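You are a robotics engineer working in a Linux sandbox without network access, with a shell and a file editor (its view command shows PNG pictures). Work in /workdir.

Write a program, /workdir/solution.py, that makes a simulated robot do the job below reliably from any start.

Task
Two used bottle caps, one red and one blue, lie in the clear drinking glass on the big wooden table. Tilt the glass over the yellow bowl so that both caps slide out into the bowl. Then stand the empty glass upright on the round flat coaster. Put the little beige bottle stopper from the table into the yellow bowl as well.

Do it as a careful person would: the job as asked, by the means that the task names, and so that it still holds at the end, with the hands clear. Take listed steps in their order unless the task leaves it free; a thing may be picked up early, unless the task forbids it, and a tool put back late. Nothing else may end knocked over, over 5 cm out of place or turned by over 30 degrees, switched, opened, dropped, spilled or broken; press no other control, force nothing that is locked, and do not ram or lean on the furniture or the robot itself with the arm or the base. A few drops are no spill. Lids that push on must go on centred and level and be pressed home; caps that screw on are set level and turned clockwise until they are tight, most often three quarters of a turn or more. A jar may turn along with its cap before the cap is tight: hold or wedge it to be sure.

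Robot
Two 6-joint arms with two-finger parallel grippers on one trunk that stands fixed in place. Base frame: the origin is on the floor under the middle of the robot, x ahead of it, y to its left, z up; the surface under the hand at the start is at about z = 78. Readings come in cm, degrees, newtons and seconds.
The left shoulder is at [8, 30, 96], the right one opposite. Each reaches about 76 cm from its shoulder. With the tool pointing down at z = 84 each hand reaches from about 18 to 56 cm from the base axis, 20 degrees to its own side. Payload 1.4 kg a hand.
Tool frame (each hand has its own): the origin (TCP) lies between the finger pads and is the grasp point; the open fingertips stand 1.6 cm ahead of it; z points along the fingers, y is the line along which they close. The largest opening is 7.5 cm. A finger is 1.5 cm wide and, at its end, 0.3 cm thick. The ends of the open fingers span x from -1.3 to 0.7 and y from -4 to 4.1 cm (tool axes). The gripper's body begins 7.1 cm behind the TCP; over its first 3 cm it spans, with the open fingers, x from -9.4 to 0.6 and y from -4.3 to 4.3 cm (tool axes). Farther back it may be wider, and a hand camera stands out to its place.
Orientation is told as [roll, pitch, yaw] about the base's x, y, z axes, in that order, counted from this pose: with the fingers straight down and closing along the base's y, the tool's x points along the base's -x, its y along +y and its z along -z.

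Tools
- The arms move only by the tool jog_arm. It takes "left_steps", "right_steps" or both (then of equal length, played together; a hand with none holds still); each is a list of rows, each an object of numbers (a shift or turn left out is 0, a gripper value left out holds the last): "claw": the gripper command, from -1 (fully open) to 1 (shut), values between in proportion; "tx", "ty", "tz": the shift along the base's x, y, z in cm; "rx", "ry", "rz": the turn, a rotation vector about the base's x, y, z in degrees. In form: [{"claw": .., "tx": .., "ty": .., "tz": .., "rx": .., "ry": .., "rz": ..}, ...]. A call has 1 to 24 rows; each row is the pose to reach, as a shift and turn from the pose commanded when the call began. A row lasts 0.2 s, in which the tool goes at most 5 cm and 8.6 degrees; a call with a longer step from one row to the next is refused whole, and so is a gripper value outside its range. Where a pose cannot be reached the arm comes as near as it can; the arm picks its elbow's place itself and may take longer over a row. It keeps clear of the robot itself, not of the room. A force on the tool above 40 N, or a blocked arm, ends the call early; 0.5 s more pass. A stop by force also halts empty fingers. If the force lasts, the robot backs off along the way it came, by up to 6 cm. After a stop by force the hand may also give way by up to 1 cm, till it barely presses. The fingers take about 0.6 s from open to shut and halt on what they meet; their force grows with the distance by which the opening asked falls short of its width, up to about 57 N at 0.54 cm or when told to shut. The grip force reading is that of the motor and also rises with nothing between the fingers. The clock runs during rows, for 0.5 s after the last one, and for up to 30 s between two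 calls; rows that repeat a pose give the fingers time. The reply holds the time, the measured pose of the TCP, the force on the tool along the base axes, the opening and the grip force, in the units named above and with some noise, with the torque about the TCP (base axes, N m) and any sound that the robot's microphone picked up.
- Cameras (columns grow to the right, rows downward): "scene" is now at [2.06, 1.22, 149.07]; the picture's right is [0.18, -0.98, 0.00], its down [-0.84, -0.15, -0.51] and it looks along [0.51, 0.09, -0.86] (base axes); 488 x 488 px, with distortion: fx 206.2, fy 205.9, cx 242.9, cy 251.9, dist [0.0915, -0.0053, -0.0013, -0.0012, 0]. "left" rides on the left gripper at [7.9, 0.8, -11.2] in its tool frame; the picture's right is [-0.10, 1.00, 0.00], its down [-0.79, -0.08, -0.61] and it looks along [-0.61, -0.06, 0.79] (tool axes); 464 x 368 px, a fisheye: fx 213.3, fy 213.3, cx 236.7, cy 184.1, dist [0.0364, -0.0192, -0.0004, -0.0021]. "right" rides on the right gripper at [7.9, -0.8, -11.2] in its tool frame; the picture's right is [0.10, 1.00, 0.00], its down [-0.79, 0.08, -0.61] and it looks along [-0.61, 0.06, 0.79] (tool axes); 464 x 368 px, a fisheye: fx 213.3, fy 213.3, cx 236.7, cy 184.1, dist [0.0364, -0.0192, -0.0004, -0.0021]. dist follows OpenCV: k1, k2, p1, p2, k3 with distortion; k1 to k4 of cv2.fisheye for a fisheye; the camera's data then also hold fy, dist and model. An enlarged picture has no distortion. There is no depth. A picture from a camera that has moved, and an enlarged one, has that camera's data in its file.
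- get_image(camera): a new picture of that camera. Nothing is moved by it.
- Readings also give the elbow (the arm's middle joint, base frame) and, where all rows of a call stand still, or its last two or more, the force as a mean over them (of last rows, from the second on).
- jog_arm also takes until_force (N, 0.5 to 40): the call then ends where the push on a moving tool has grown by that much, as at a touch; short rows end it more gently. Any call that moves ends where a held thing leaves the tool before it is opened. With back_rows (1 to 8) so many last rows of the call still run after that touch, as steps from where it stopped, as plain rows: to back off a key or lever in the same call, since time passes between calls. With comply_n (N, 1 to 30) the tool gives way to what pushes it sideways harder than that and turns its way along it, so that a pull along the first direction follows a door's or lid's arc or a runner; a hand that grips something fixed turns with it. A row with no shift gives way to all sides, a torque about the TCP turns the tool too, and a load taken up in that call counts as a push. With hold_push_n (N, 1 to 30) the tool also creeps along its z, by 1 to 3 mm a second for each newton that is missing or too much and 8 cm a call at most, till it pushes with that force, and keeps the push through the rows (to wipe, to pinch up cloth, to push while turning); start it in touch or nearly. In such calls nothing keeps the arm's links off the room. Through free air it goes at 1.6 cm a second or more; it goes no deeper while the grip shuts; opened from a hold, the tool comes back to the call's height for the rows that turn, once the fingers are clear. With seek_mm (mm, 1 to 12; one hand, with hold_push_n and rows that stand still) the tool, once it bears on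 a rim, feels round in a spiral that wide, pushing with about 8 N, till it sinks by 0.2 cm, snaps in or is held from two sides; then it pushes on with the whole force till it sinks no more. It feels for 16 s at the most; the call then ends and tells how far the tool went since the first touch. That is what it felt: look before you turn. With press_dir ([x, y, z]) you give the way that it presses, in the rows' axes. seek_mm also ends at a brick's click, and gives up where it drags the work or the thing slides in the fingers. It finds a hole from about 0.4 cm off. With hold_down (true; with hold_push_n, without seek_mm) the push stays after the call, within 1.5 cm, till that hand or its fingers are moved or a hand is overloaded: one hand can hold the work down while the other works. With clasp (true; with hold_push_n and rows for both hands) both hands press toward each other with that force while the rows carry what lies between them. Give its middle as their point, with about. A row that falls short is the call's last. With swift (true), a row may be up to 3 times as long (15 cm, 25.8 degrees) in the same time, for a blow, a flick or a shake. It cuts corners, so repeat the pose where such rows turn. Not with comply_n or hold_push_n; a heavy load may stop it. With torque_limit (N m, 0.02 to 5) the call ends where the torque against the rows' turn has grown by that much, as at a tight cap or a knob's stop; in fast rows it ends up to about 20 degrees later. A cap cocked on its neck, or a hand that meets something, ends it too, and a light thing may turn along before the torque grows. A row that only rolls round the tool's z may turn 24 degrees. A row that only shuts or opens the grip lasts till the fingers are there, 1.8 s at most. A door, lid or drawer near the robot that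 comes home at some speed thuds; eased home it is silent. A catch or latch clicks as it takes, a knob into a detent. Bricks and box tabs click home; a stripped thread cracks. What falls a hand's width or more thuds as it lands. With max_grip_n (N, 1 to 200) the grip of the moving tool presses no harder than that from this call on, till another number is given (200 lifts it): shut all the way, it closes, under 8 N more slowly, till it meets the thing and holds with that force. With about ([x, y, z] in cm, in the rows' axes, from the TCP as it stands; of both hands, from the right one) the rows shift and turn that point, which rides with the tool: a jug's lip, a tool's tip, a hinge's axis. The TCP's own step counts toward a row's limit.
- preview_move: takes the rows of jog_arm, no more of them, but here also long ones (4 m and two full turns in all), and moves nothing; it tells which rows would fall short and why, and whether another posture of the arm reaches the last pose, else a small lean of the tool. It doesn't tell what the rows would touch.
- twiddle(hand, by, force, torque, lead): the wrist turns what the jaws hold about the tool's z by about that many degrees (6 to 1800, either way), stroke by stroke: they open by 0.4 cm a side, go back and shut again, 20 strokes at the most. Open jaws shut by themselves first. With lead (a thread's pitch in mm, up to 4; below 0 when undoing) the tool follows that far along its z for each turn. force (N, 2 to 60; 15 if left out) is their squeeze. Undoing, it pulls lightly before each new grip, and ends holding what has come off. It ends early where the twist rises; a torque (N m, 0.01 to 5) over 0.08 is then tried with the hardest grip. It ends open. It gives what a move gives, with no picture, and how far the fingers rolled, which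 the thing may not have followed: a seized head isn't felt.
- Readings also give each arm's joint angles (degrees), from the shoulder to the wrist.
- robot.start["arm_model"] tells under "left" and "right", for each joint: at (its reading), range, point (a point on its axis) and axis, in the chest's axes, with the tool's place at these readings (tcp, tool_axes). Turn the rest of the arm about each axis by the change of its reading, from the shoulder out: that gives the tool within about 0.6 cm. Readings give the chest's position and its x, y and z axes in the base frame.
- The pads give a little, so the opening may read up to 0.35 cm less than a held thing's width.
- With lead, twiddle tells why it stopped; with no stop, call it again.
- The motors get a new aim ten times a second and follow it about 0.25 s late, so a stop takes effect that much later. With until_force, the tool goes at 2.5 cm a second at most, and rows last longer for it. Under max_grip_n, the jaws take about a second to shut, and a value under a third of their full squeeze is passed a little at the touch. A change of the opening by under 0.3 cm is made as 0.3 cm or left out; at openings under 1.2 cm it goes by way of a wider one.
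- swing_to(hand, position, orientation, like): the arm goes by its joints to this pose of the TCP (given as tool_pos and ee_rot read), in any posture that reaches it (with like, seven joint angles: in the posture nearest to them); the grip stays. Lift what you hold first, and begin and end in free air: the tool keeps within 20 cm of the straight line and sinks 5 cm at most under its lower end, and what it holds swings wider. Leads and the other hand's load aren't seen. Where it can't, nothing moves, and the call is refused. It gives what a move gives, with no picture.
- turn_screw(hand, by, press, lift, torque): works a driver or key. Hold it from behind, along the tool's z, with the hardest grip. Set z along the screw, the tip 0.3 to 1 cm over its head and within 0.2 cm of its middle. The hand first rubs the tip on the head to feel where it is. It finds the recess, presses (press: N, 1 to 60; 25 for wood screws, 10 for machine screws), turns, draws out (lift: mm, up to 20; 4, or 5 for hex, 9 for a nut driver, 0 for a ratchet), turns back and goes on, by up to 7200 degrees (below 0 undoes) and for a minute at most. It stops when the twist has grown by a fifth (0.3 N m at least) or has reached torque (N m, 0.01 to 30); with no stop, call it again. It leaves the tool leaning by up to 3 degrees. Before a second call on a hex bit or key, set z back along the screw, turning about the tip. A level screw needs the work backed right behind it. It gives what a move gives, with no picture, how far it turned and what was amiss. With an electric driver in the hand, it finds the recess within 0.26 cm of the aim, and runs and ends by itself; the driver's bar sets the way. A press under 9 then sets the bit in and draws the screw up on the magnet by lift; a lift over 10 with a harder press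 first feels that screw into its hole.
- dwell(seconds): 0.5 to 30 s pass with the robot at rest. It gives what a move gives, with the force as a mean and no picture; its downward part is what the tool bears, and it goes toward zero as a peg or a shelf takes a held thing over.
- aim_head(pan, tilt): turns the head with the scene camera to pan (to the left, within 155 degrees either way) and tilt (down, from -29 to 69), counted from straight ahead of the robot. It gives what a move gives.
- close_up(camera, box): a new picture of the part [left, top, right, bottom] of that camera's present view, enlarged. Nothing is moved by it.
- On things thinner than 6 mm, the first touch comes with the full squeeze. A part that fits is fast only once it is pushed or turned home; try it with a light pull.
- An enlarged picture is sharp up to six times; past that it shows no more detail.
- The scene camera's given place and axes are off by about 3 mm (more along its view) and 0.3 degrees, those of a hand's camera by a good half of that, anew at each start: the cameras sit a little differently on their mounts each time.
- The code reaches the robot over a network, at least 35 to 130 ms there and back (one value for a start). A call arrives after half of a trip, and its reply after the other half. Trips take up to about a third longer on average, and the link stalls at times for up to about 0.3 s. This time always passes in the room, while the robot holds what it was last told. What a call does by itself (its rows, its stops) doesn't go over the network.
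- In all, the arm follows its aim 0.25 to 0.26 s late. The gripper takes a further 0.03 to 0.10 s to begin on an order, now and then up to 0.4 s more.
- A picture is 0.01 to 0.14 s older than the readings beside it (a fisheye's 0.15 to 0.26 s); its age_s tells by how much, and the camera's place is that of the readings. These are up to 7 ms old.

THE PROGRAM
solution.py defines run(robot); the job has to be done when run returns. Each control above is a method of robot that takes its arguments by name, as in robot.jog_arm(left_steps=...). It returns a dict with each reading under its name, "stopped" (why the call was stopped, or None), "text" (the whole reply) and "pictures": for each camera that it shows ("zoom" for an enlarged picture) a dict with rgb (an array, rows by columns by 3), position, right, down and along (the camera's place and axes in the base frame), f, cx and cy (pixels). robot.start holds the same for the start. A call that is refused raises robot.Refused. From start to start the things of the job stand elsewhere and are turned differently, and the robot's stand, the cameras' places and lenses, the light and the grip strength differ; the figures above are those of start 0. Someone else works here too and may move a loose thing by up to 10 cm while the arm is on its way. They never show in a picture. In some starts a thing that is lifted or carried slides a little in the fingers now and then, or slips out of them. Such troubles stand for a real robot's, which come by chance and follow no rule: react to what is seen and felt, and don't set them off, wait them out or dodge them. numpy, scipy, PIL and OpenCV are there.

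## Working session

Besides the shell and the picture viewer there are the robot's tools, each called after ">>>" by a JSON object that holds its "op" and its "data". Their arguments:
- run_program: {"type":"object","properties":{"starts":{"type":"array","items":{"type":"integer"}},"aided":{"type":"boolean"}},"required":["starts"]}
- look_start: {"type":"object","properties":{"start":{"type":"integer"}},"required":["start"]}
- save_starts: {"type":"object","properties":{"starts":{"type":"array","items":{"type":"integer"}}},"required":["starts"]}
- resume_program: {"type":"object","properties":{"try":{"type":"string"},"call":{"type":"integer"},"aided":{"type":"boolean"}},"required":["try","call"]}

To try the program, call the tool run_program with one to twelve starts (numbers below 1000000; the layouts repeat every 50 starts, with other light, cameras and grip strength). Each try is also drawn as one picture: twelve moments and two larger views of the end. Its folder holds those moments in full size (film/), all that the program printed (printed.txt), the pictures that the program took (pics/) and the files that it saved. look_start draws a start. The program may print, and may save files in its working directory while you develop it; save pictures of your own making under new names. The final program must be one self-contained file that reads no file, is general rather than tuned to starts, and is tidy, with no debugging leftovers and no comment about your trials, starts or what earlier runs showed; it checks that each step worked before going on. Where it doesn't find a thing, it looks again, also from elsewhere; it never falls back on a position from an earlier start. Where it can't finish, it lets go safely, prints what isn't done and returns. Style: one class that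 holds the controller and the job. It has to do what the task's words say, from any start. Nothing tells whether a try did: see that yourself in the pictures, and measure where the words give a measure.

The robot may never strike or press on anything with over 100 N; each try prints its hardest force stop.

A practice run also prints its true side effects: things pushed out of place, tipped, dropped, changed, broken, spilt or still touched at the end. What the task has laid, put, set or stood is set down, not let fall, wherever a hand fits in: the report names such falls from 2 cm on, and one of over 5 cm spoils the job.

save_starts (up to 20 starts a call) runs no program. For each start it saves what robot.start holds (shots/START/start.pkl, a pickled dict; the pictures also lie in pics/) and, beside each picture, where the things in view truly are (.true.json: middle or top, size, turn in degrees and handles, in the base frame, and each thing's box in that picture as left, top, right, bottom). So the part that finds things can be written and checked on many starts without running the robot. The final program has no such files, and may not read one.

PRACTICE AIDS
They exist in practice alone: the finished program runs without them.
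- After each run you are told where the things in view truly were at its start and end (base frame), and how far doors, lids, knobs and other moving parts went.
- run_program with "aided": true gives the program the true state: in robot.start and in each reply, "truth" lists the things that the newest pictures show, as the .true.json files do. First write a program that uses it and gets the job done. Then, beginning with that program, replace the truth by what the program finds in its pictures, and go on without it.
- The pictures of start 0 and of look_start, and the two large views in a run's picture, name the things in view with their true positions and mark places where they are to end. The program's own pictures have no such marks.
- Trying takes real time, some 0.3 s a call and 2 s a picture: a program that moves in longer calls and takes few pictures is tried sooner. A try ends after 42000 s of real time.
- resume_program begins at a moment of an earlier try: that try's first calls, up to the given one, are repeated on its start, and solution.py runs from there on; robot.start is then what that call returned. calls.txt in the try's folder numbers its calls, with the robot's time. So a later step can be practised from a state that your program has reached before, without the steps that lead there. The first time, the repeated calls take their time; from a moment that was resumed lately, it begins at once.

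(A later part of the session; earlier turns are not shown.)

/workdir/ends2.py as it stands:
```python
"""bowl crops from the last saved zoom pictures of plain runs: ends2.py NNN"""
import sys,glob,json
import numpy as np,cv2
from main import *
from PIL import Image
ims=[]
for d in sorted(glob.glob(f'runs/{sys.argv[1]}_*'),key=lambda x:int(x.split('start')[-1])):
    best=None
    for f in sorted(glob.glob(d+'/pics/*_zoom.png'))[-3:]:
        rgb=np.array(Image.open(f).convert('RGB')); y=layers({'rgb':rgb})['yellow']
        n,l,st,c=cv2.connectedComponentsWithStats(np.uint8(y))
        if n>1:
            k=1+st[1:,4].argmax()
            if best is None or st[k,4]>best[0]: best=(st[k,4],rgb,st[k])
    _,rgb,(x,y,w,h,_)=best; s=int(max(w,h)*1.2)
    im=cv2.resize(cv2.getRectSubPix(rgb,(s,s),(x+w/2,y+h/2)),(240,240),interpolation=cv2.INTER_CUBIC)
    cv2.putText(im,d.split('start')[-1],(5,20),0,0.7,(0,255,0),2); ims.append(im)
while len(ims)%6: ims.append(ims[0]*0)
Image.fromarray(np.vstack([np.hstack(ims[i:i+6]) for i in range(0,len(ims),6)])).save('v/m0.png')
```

>>> {"op": "run_program", "data": {"starts": [42,43,44,45,46,47,48,49,1031,2039,3012,4005]}}

```text
start 42: the program ran to its end; ended at 893 s after 655 calls; force stops 0; side effects: none; picture: runs/031_start42/film.png
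truly, at the start (base frame, cm): ribbed glass middle [56.0, 0.0, 82.7], turned 90.0 degrees; enamel bowl middle [73.2, 17.1, 81.1], turned 115.0 degrees; cork coaster middle [51.1, -28.3, 78.3], turned 119.0 degrees; cork middle [48.2, 18.1, 79.9], turned -174.0 degrees
truly, at the end (base frame, cm): ribbed glass middle [51.8, -28.2, 83.3], turned 61.0 degrees; enamel bowl middle [73.2, 17.1, 81.1], turned 115.0 degrees; used crown cap middle [74.4, 18.0, 79.1], turned -109.0 degrees; used crown cap middle [75.7, 16.3, 78.7], turned -75.0 degrees; cork coaster middle [51.1, -28.3, 78.3], turned 119.0 degrees; cork middle [71.1, 16.8, 79.5], turned -72.0 degrees
Mishap: a pose is out of the left arm's reach
Mishap: a pose is out of the left arm's reach
Mishap: a pose is out of the left arm's reach
Mishap: a pose is out of the left arm's reach
Not done: the caps are not poured out.

start 43: the program ran to its end; ended at 201 s after 138 calls; force stops 0; side effects: none; picture: runs/031_start43/film.png
truly, at the start (base frame, cm): ribbed glass middle [56.0, 0.0, 82.7], turned 90.0 degrees; enamel bowl middle [62.8, 21.1, 81.1], turned 97.0 degrees; cork coaster middle [51.8, -23.7, 78.3], turned 180.0 degrees; cork middle [49.3, 12.2, 79.9], turned -152.0 degrees
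truly, at the end (base frame, cm): ribbed glass middle [52.5, -23.6, 83.3], turned 61.0 degrees; enamel bowl middle [62.8, 21.1, 81.1], turned 97.0 degrees; used crown cap middle [62.7, 19.7, 78.7], turned 180.0 degrees; used crown cap middle [62.9, 22.8, 78.7], turned 60.0 degrees; cork coaster middle [51.8, -23.7, 78.3], turned 180.0 degrees; cork middle [63.1, 20.8, 80.9], turned -134.0 degrees
Done: the caps and the cork are in the bowl, and the glass stands on the coaster.

start 44: the program ran to its end; ended at 138 s after 89 calls; force stops 0; side effects: none; picture: runs/031_start44/film.png
truly, at the start (base frame, cm): ribbed glass middle [46.0, 0.0, 82.7], turned 90.0 degrees; enamel bowl middle [45.5, 31.3, 81.1], turned 89.0 degrees; cork coaster middle [42.6, -13.2, 78.3], turned 91.0 degrees; cork middle [39.6, 4.9, 79.9], turned -70.0 degrees; bread cloth middle [76.1, -51.9, 86.2], its own corners [[102.3, -61.4, 78.1], [83.9, -27.1, 78.1], [51.1, -41.7, 78.1], [68.3, -76.3, 78.1]], 56% lying open; bread basket middle [76.0, -52.0, 82.6], turned 90.0 degrees
truly, at the end (base frame, cm): ribbed glass middle [42.6, -14.0, 83.3], turned 77.0 degrees; enamel bowl middle [45.5, 31.3, 81.1], turned 89.0 degrees; used crown cap middle [45.9, 31.4, 78.7], turned -137.0 degrees; used crown cap middle [43.1, 30.1, 78.7], turned -126.0 degrees; cork coaster middle [42.6, -13.2, 78.3], turned 91.0 degrees; cork middle [45.7, 31.0, 80.9], turned -31.0 degrees
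Done: the caps and the cork are in the bowl, and the glass stands on the coaster.

start 45: the program ran to its end; ended at 139 s after 90 calls; force stops 0; side effects: none; picture: runs/031_start45/film.png
truly, at the start (base frame, cm): ribbed glass middle [51.0, 0.0, 82.7], turned 90.0 degrees; enamel bowl middle [58.8, 24.0, 81.1], turned 14.0 degrees; cork coaster middle [43.7, -18.1, 78.3], turned -84.0 degrees; cork middle [50.8, 8.2, 79.9], turned 135.0 degrees
truly, at the end (base frame, cm): ribbed glass middle [43.7, -18.9, 83.3], turned 27.0 degrees; enamel bowl middle [58.8, 24.0, 81.1], turned 14.0 degrees; used crown cap middle [56.5, 25.2, 78.7], turned 49.0 degrees; used crown cap middle [60.3, 25.6, 78.7], turned -71.0 degrees; cork coaster middle [43.7, -18.1, 78.3], turned -84.0 degrees; cork middle [58.6, 23.8, 80.3], turned 154.0 degrees
Done: the caps and the cork are in the bowl, and the glass stands on the coaster.

start 46: the program ran to its end; ended at 139 s after 91 calls; force stops 0; side effects: none; picture: runs/031_start46/film.png
truly, at the start (base frame, cm): ribbed glass middle [51.0, 0.0, 82.7], turned 90.0 degrees; enamel bowl middle [47.8, 23.7, 81.1], turned -86.0 degrees; cork coaster middle [50.4, -16.5, 78.3], turned -109.0 degrees; cork middle [43.0, 2.1, 79.9], turned 143.0 degrees
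truly, at the end (base frame, cm): ribbed glass middle [50.8, -16.5, 83.3], turned 60.0 degrees; enamel bowl middle [47.8, 23.7, 81.1], turned -86.0 degrees; used crown cap middle [49.2, 22.0, 78.7], turned -154.0 degrees; used crown cap middle [47.1, 24.7, 78.7], turned 33.0 degrees; cork coaster middle [50.4, -16.5, 78.3], turned -109.0 degrees; cork middle [47.8, 23.6, 80.9], turned 171.0 degrees
Done: the caps and the cork are in the bowl, and the glass stands on the coaster.

start 47: the program ran to its end; ended at 131 s after 88 calls; force stops 0; side effects: none; picture: runs/031_start47/film.png
truly, at the start (base frame, cm): ribbed glass middle [51.0, -5.0, 82.7], turned 90.0 degrees; enamel bowl middle [67.2, 14.0, 81.1], turned 81.0 degrees; cork coaster middle [46.7, -16.7, 78.3], turned -6.0 degrees; cork middle [42.2, 16.0, 79.9], turned -39.0 degrees
truly, at the end (base frame, cm): ribbed glass middle [47.2, -17.3, 83.3], turned 70.0 degrees; enamel bowl middle [67.2, 14.0, 81.1], turned 81.0 degrees; used crown cap middle [65.9, 16.1, 78.7], turned -28.0 degrees; used crown cap middle [66.6, 11.7, 78.7], turned 126.0 degrees; cork coaster middle [46.7, -16.7, 78.3], turned -6.0 degrees; cork middle [68.4, 13.9, 80.3], turned -31.0 degrees
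Done: the caps and the cork are in the bowl, and the glass stands on the coaster.

start 48: the program ran to its end; ended at 195 s after 137 calls; force stops 0; side effects: none; picture: runs/031_start48/film.png
truly, at the start (base frame, cm): ribbed glass middle [61.0, -10.0, 82.7], turned 90.0 degrees; enamel bowl middle [56.5, 20.8, 81.1], turned -106.0 degrees; cork coaster middle [53.9, -25.5, 78.3], turned -57.0 degrees; cork middle [60.1, -1.7, 79.9], turned -87.0 degrees
truly, at the end (base frame, cm): ribbed glass middle [54.4, -25.4, 83.3], turned 60.0 degrees; enamel bowl middle [56.5, 20.8, 81.1], turned -106.0 degrees; used crown cap middle [58.8, 21.3, 78.7], turned -6.0 degrees; used crown cap middle [56.7, 18.2, 78.7], turned -20.0 degrees; cork coaster middle [53.9, -25.5, 78.3], turned -57.0 degrees; cork middle [58.0, 20.3, 80.1], turned -93.0 degrees
Done: the caps and the cork are in the bowl, and the glass stands on the coaster.

start 49: the program ran to its end; ended at 152 s after 104 calls; force stops 0; side effects: none; picture: runs/031_start49/film.png
truly, at the start (base frame, cm): ribbed glass middle [51.0, 0.0, 82.7], turned 90.0 degrees; enamel bowl middle [55.9, 31.7, 81.1], turned 66.0 degrees; cork coaster middle [56.9, -18.1, 78.3], turned -2.0 degrees; cork middle [48.7, 7.1, 79.9], turned 117.0 degrees
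truly, at the end (base frame, cm): ribbed glass middle [57.4, -18.8, 83.3], turned 115.0 degrees; enamel bowl middle [55.9, 31.7, 81.1], turned 66.0 degrees; used crown cap middle [56.2, 33.8, 78.7], turned -76.0 degrees; used crown cap middle [58.3, 30.7, 78.7], turned -116.0 degrees; cork coaster middle [56.9, -18.1, 78.3], turned -2.0 degrees; cork middle [54.7, 30.5, 79.5], turned 140.0 degrees
Done: the caps and the cork are in the bowl, and the glass stands on the coaster.

start 1031: the program ran to its end; ended at 194 s after 129 calls; force stops 0; side effects: none; picture: runs/031_start1031/film.png
truly, at the start (base frame, cm): ribbed glass middle [66.0, -5.0, 82.7], turned 90.0 degrees; enamel bowl middle [58.3, 22.1, 81.1], turned 144.0 degrees; cork coaster middle [60.7, -16.7, 78.3], turned -107.0 degrees; cork middle [68.5, 2.6, 79.9], turned 166.0 degrees
truly, at the end (base frame, cm): ribbed glass middle [61.2, -16.7, 83.3], turned 68.0 degrees; enamel bowl middle [58.3, 22.1, 81.1], turned 144.0 degrees; used crown cap middle [56.3, 22.7, 78.7], turned 38.0 degrees; used crown cap middle [60.6, 22.8, 78.7], turned -51.0 degrees; cork coaster middle [60.7, -16.7, 78.3], turned -107.0 degrees; cork middle [59.4, 20.8, 79.5], turned -111.0 degrees
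Done: the caps and the cork are in the bowl, and the glass stands on the coaster.

start 2039: the program ran to its end; ended at 178 s after 127 calls; force stops 0; side effects: none; picture: runs/031_start2039/film.png
truly, at the start (base frame, cm): ribbed glass middle [51.0, -5.0, 82.7], turned 90.0 degrees; enamel bowl middle [58.0, 24.8, 81.1], turned -45.0 degrees; cork coaster middle [61.3, -15.8, 78.3], turned -20.0 degrees; cork middle [50.8, 1.3, 79.9], turned -4.0 degrees
truly, at the end (base frame, cm): ribbed glass middle [61.6, -15.7, 83.3], turned 114.0 degrees; enamel bowl middle [58.0, 24.8, 81.1], turned -45.0 degrees; used crown cap middle [56.9, 24.3, 78.7], turned -52.0 degrees; used crown cap middle [58.8, 27.2, 78.7], turned 33.0 degrees; cork coaster middle [61.3, -15.8, 78.3], turned -20.0 degrees; cork middle [58.0, 24.8, 80.9], turned 25.0 degrees
Done: the caps and the cork are in the bowl, and the glass stands on the coaster.

start 3012: the program ran to its end; ended at 189 s after 130 calls; force stops 0; side effects: none; picture: runs/031_start3012/film.png
truly, at the start (base frame, cm): ribbed glass middle [56.0, 0.0, 82.7], turned 90.0 degrees; enamel bowl middle [62.6, 15.6, 81.1], turned -128.0 degrees; cork coaster middle [64.0, -10.4, 78.3], turned 88.0 degrees; cork middle [49.0, 1.8, 79.9], turned 87.0 degrees
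truly, at the end (base frame, cm): ribbed glass middle [64.5, -10.5, 83.3], turned 36.0 degrees; enamel bowl middle [62.6, 15.6, 81.1], turned -128.0 degrees; used crown cap middle [62.5, 13.0, 78.7], turned -20.0 degrees; used crown cap middle [60.7, 17.5, 78.7], turned -56.0 degrees; cork coaster middle [64.0, -10.4, 78.3], turned 88.0 degrees; cork middle [62.5, 15.7, 80.3], turned 105.0 degrees
Done: the caps and the cork are in the bowl, and the glass stands on the coaster.

start 4005: the program ran to its end; ended at 186 s after 132 calls; force stops 0; side effects: none; picture: runs/031_start4005/film.png
truly, at the start (base frame, cm): ribbed glass middle [51.0, 0.0, 82.7], turned 90.0 degrees; enamel bowl middle [66.5, 22.0, 81.1], turned -76.0 degrees; cork coaster middle [43.5, -31.2, 78.3], turned 115.0 degrees; cork middle [40.6, 16.1, 79.9], turned 83.0 degrees
truly, at the end (base frame, cm): ribbed glass middle [43.9, -31.1, 83.3], turned 54.0 degrees; enamel bowl middle [66.5, 22.0, 81.1], turned -76.0 degrees; used crown cap middle [67.6, 24.4, 78.7], turned -134.0 degrees; used crown cap middle [64.6, 21.9, 78.7], turned 29.0 degrees; cork coaster middle [43.5, -31.2, 78.3], turned 115.0 degrees; cork middle [66.8, 22.0, 80.5], turned 47.0 degrees
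Done: the caps and the cork are in the bowl, and the glass stands on the coaster.
```

```bash
cd /workdir; md5sum solution.py main.py; python ends2.py 031; cat runs/031_start42/printed.txt; awk '{printf "%s:%s:%s  ", $1,$2,$4} NR%8==0{print ""}' runs/031_start42/calls.txt | head -60
```

```text
21c30cb747944d510ca8385987a20943  solution.py
21c30cb747944d510ca8385987a20943  main.py
Mishap: a pose is out of the left arm's reach
Mishap: a pose is out of the left arm's reach
Mishap: a pose is out of the left arm's reach
Mishap: a pose is out of the left arm's reach
Not done: the caps are not poured out.
1:4.2:jog_arm  2:8.3:jog_arm  3:9.6:aim_head  4:9.6:get_image  5:9.7:close_up  6:9.8:close_up  7:9.8:close_up  8:16.8:jog_arm  
9:17.8:jog_arm  10:17.9:get_image  11:18.3:close_up  12:19.9:jog_arm  13:19.9:get_image  14:20.2:close_up  15:21.6:jog_arm  16:21.6:get_image  
17:21.8:close_up  18:23.2:jog_arm  19:25.1:jog_arm  20:25.2:get_image  21:26.2:jog_arm  22:27.2:jog_arm  23:29.0:jog_arm  24:31.3:jog_arm  
25:31.4:get_image  26:32.4:preview_move  27:36.0:jog_arm  28:36.0:get_image  29:39.0:jog_arm  30:39.1:get_image  31:41.2:jog_arm  32:46.8:jog_arm  
33:47.8:jog_arm  34:49.3:dwell  35:52.8:jog_arm  36:57.1:jog_arm  37:57.2:get_image  38:60.5:jog_arm  39:60.5:get_image  40:62.2:jog_arm  
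41:63.1:jog_arm  42:64.1:jog_arm  43:65.0:jog_arm  44:66.0:jog_arm  45:67.0:jog_arm  46:67.9:jog_arm  47:68.9:jog_arm  48:69.8:jog_arm  
49:70.8:jog_arm  50:71.7:jog_arm  51:73.1:jog_arm  52:75.8:jog_arm  53:77.4:jog_arm  54:82.8:jog_arm  55:83.9:jog_arm  56:84.0:close_up  
57:84.0:close_up  58:84.1:close_up  59:91.0:jog_arm  60:91.9:jog_arm  61:92.0:get_image  62:92.5:close_up  63:94.3:jog_arm  64:94.3:get_image  
65:94.6:close_up  66:95.9:jog_arm  67:96.0:get_image  68:96.2:close_up  69:97.6:jog_arm  70:99.5:jog_arm  71:99.6:get_image  72:101.5:jog_arm  
73:103.8:jog_arm  74:103.9:get_image  75:105.0:preview_move  76:109.1:jog_arm  77:109.1:get_image  78:111.8:jog_arm  79:111.8:get_image  80:113.8:jog_arm  
81:114.8:jog_arm  82:120.1:jog_arm  83:121.1:jog_arm  84:122.7:dwell  85:126.0:jog_arm  86:130.4:jog_arm  87:130.4:get_image  88:133.6:jog_arm  
89:133.7:get_image  90:135.3:jog_arm  91:136.2:jog_arm  92:137.2:jog_arm  93:138.1:jog_arm  94:139.1:jog_arm  95:140.1:jog_arm  96:141.0:jog_arm  
97:142.0:jog_arm  98:142.9:jog_arm  99:143.9:jog_arm  100:144.8:jog_arm  101:146.0:jog_arm  102:148.8:jog_arm  103:150.3:jog_arm  104:155.9:jog_arm  
105:157.0:jog_arm  106:157.1:close_up  107:157.1:close_up  108:157.2:close_up  109:163.8:jog_arm  110:164.8:jog_arm  111:164.8:get_image  112:165.2:close_up  
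113:167.0:jog_arm  114:167.0:get_image  115:167.2:close_up  116:168.6:jog_arm  117:168.6:get_image  118:168.8:close_up  119:170.2:jog_arm  120:172.2:jog_arm  
121:172.2:get_image  122:174.3:jog_arm  123:176.6:jog_arm  124:176.7:get_image  125:177.7:preview_move  126:181.7:jog_arm  127:181.8:get_image  128:184.6:jog_arm  
129:184.6:get_image  130:186.5:jog_arm  131:187.5:jog_arm  132:188.4:jog_arm  133:189.4:jog_arm  134:194.8:jog_arm  135:195.7:jog_arm  136:197.3:dwell  
137:200.6:jog_arm  138:205.0:jog_arm  139:205.1:get_image  140:208.2:jog_arm  141:208.3:get_image  142:209.8:jog_arm  143:210.8:jog_arm  144:211.7:jog_arm  
145:212.7:jog_arm  146:213.6:jog_arm  147:214.6:jog_arm  148:215.6:jog_arm  149:216.5:jog_arm  150:217.5:jog_arm  151:218.4:jog_arm  152:219.8:jog_arm  
153:222.5:jog_arm  154:224.1:jog_arm  155:229.5:jog_arm  156:230.6:jog_arm  157:230.7:close_up  158:230.8:close_up  159:230.8:close_up  160:237.9:jog_arm  
161:238.9:jog_arm  162:238.9:get_image  163:239.5:close_up  164:241.3:jog_arm  165:241.3:get_image  166:241.6:close_up  167:243.0:jog_arm  168:243.0:get_image  
169:243.3:close_up  170:244.7:jog_arm  171:246.6:jog_arm  172:246.7:get_image  173:248.6:jog_arm  174:250.9:jog_arm  175:251.0:get_image  176:252.3:preview_move  
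177:256.1:jog_arm  178:256.2:get_image  179:259.2:jog_arm  180:259.3:get_image  181:261.7:jog_arm  182:267.2:jog_arm  183:268.1:jog_arm  184:269.7:dwell  
185:273.0:jog_arm  186:277.4:jog_arm  187:277.5:get_image  188:281.0:jog_arm  189:281.0:get_image  190:282.9:jog_arm  191:283.9:jog_arm  192:284.9:jog_arm  
193:285.8:jog_arm  194:286.8:jog_arm  195:287.9:jog_arm  196:288.8:jog_arm  197:289.8:jog_arm  198:290.8:jog_arm  199:291.7:jog_arm  200:292.6:jog_arm  
201:293.8:jog_arm  202:296.6:jog_arm  203:298.1:jog_arm  204:303.6:jog_arm  205:304.8:jog_arm  206:304.9:close_up  207:304.9:close_up  208:305.0:close_up  
209:312.1:jog_arm  210:313.0:jog_arm  211:313.1:get_image  212:313.6:close_up  213:315.4:jog_arm  214:315.5:get_image  215:315.8:close_up  216:317.2:jog_arm  
217:317.2:get_image  218:317.4:close_up  219:318.8:jog_arm  220:320.8:jog_arm  221:320.9:get_image  222:322.7:jog_arm  223:325.1:jog_arm  224:328.6:jog_arm  
225:328.7:get_image  226:332.1:jog_arm  227:332.2:get_image  228:333.9:jog_arm  229:334.9:jog_arm  230:335.9:jog_arm  231:336.8:jog_arm  232:337.8:jog_arm  
233:338.7:jog_arm  234:339.7:jog_arm  235:340.6:jog_arm  236:341.6:jog_arm  237:342.6:jog_arm  238:343.9:jog_arm  239:346.7:jog_arm  240:348.2:jog_arm  
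241:352.6:jog_arm  242:352.6:close_up  243:352.7:close_up  244:352.8:close_up  245:359.1:jog_arm  246:359.2:get_image  247:361.4:jog_arm  248:361.5:get_image  
249:363.6:jog_arm  250:363.6:get_image  251:365.5:jog_arm  252:367.1:jog_arm  253:367.1:get_image  254:370.8:jog_arm  255:373.1:jog_arm  256:376.7:jog_arm  
257:376.8:get_image  258:379.3:jog_arm  259:379.3:get_image  260:379.6:close_up  261:380.8:jog_arm  262:381.8:jog_arm  263:382.7:jog_arm  264:383.7:jog_arm  
265:384.6:jog_arm  266:385.6:jog_arm  267:386.6:jog_arm  268:387.5:jog_arm  269:388.5:jog_arm  270:389.4:jog_arm  271:390.8:jog_arm  272:392.9:jog_arm  
273:394.3:jog_arm  274:399.7:jog_arm  275:400.6:jog_arm  276:400.7:close_up  277:400.8:close_up  278:400.8:close_up  279:406.6:jog_arm  280:406.6:get_image  
281:407.2:close_up  282:409.0:jog_arm  283:409.0:get_image  284:409.4:close_up  285:410.8:jog_arm  286:410.8:get_image  287:411.1:close_up  288:412.5:jog_arm  
289:414.5:jog_arm  290:414.5:get_image  291:416.4:jog_arm  292:418.6:jog_arm  293:418.6:get_image  294:423.2:jog_arm  295:423.2:get_image  296:426.7:jog_arm  
297:426.8:get_image  298:428.6:jog_arm  299:429.5:jog_arm  300:430.5:jog_arm  301:431.4:jog_arm  302:432.4:jog_arm  303:433.3:jog_arm  304:434.3:jog_arm  
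305:435.3:jog_arm  306:436.2:jog_arm  307:437.2:jog_arm  308:438.5:jog_arm  309:441.3:jog_arm  310:442.9:jog_arm  311:448.3:jog_arm  312:449.4:jog_arm  
313:449.5:close_up  314:449.5:close_up  315:449.6:close_up  316:456.3:jog_arm  317:457.2:jog_arm  318:457.3:get_image  319:457.9:close_up  320:459.6:jog_arm  
321:459.7:get_image  322:460.0:close_up  323:461.4:jog_arm  324:461.4:get_image  325:461.7:close_up  326:463.1:jog_arm  327:465.1:jog_arm  328:465.1:get_image  
329:466.8:jog_arm  330:469.1:jog_arm  331:472.7:jog_arm  332:472.8:get_image  333:476.4:jog_arm  334:476.4:get_image  335:478.2:jog_arm  336:479.2:jog_arm  
337:480.1:jog_arm  338:481.1:jog_arm  339:482.1:jog_arm  340:483.0:jog_arm  341:484.0:jog_arm  342:484.9:jog_arm  343:485.9:jog_arm  344:486.9:jog_arm  
345:487.8:jog_arm  346:489.6:jog_arm  347:492.4:jog_arm  348:493.9:jog_arm  349:498.1:jog_arm  350:498.1:close_up  351:498.2:close_up  352:498.3:close_up  
353:503.5:jog_arm  354:503.6:get_image  355:504.1:close_up  356:505.9:jog_arm  357:506.0:get_image  358:506.3:close_up  359:507.7:jog_arm  360:507.7:get_image  
361:508.0:close_up  362:509.4:jog_arm  363:511.3:jog_arm  364:511.4:get_image  365:513.1:jog_arm  366:515.2:jog_arm  367:515.3:get_image  368:519.8:jog_arm  
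369:519.8:get_image  370:523.2:jog_arm  371:523.3:get_image  372:525.0:jog_arm  373:526.0:jog_arm  374:526.9:jog_arm  375:527.9:jog_arm  376:528.8:jog_arm  
377:529.8:jog_arm  378:530.7:jog_arm  379:531.7:jog_arm  380:532.6:jog_arm  381:533.6:jog_arm  382:535.0:jog_arm  383:537.7:jog_arm  384:539.3:jog_arm  
385:544.8:jog_arm  386:545.9:jog_arm  387:546.0:close_up  388:546.1:close_up  389:546.1:close_up  390:552.7:jog_arm  391:553.7:jog_arm  392:553.7:get_image  
393:554.3:close_up  394:556.1:jog_arm  395:556.1:get_image  396:556.4:close_up  397:557.8:jog_arm  398:557.9:get_image  399:558.1:close_up  400:559.5:jog_arm  
401:561.4:jog_arm  402:561.5:get_image  403:563.4:jog_arm  404:565.7:jog_arm  405:569.3:jog_arm  406:569.4:get_image  407:572.9:jog_arm  408:572.9:get_image  
409:574.8:jog_arm  410:575.7:jog_arm  411:576.7:jog_arm  412:577.6:jog_arm  413:578.6:jog_arm  414:579.6:jog_arm  415:580.5:jog_arm  416:581.5:jog_arm  
417:582.4:jog_arm  418:583.4:jog_arm  419:584.4:jog_arm  420:586.1:jog_arm  421:588.9:jog_arm  422:590.5:jog_arm  423:594.8:jog_arm  424:594.9:close_up  
425:595.0:close_up  426:595.0:close_up  427:600.4:jog_arm  428:600.4:get_image  429:601.0:close_up  430:602.7:jog_arm  431:602.8:get_image  432:603.1:close_up  
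433:604.5:jog_arm  434:604.5:get_image  435:604.8:close_up  436:606.2:jog_arm  437:608.1:jog_arm  438:608.2:get_image  439:610.3:jog_arm  440:612.5:jog_arm  
441:612.5:get_image  442:617.0:jog_arm  443:617.0:get_image  444:620.5:jog_arm  445:620.5:get_image  446:622.2:jog_arm  447:623.2:jog_arm  448:624.2:jog_arm  
449:625.1:jog_arm  450:626.1:jog_arm  451:627.0:jog_arm  452:628.0:jog_arm  453:628.9:jog_arm  454:629.9:jog_arm  455:630.9:jog_arm  456:632.2:jog_arm  
457:635.0:jog_arm  458:636.5:jog_arm  459:641.9:jog_arm  460:643.1:jog_arm  461:643.1:close_up  462:643.2:close_up  463:643.3:close_up  464:650.0:jog_arm  
465:651.0:jog_arm  466:651.0:get_image  467:651.6:close_up  468:653.4:jog_arm  469:653.4:get_image  470:653.7:close_up  471:655.1:jog_arm  472:655.2:get_image  
473:655.4:close_up  474:656.8:jog_arm  475:658.7:jog_arm  476:658.8:get_image  477:659.9:jog_arm  478:660.8:jog_arm  479:661.8:jog_arm  480:662.7:jog_arm  
```

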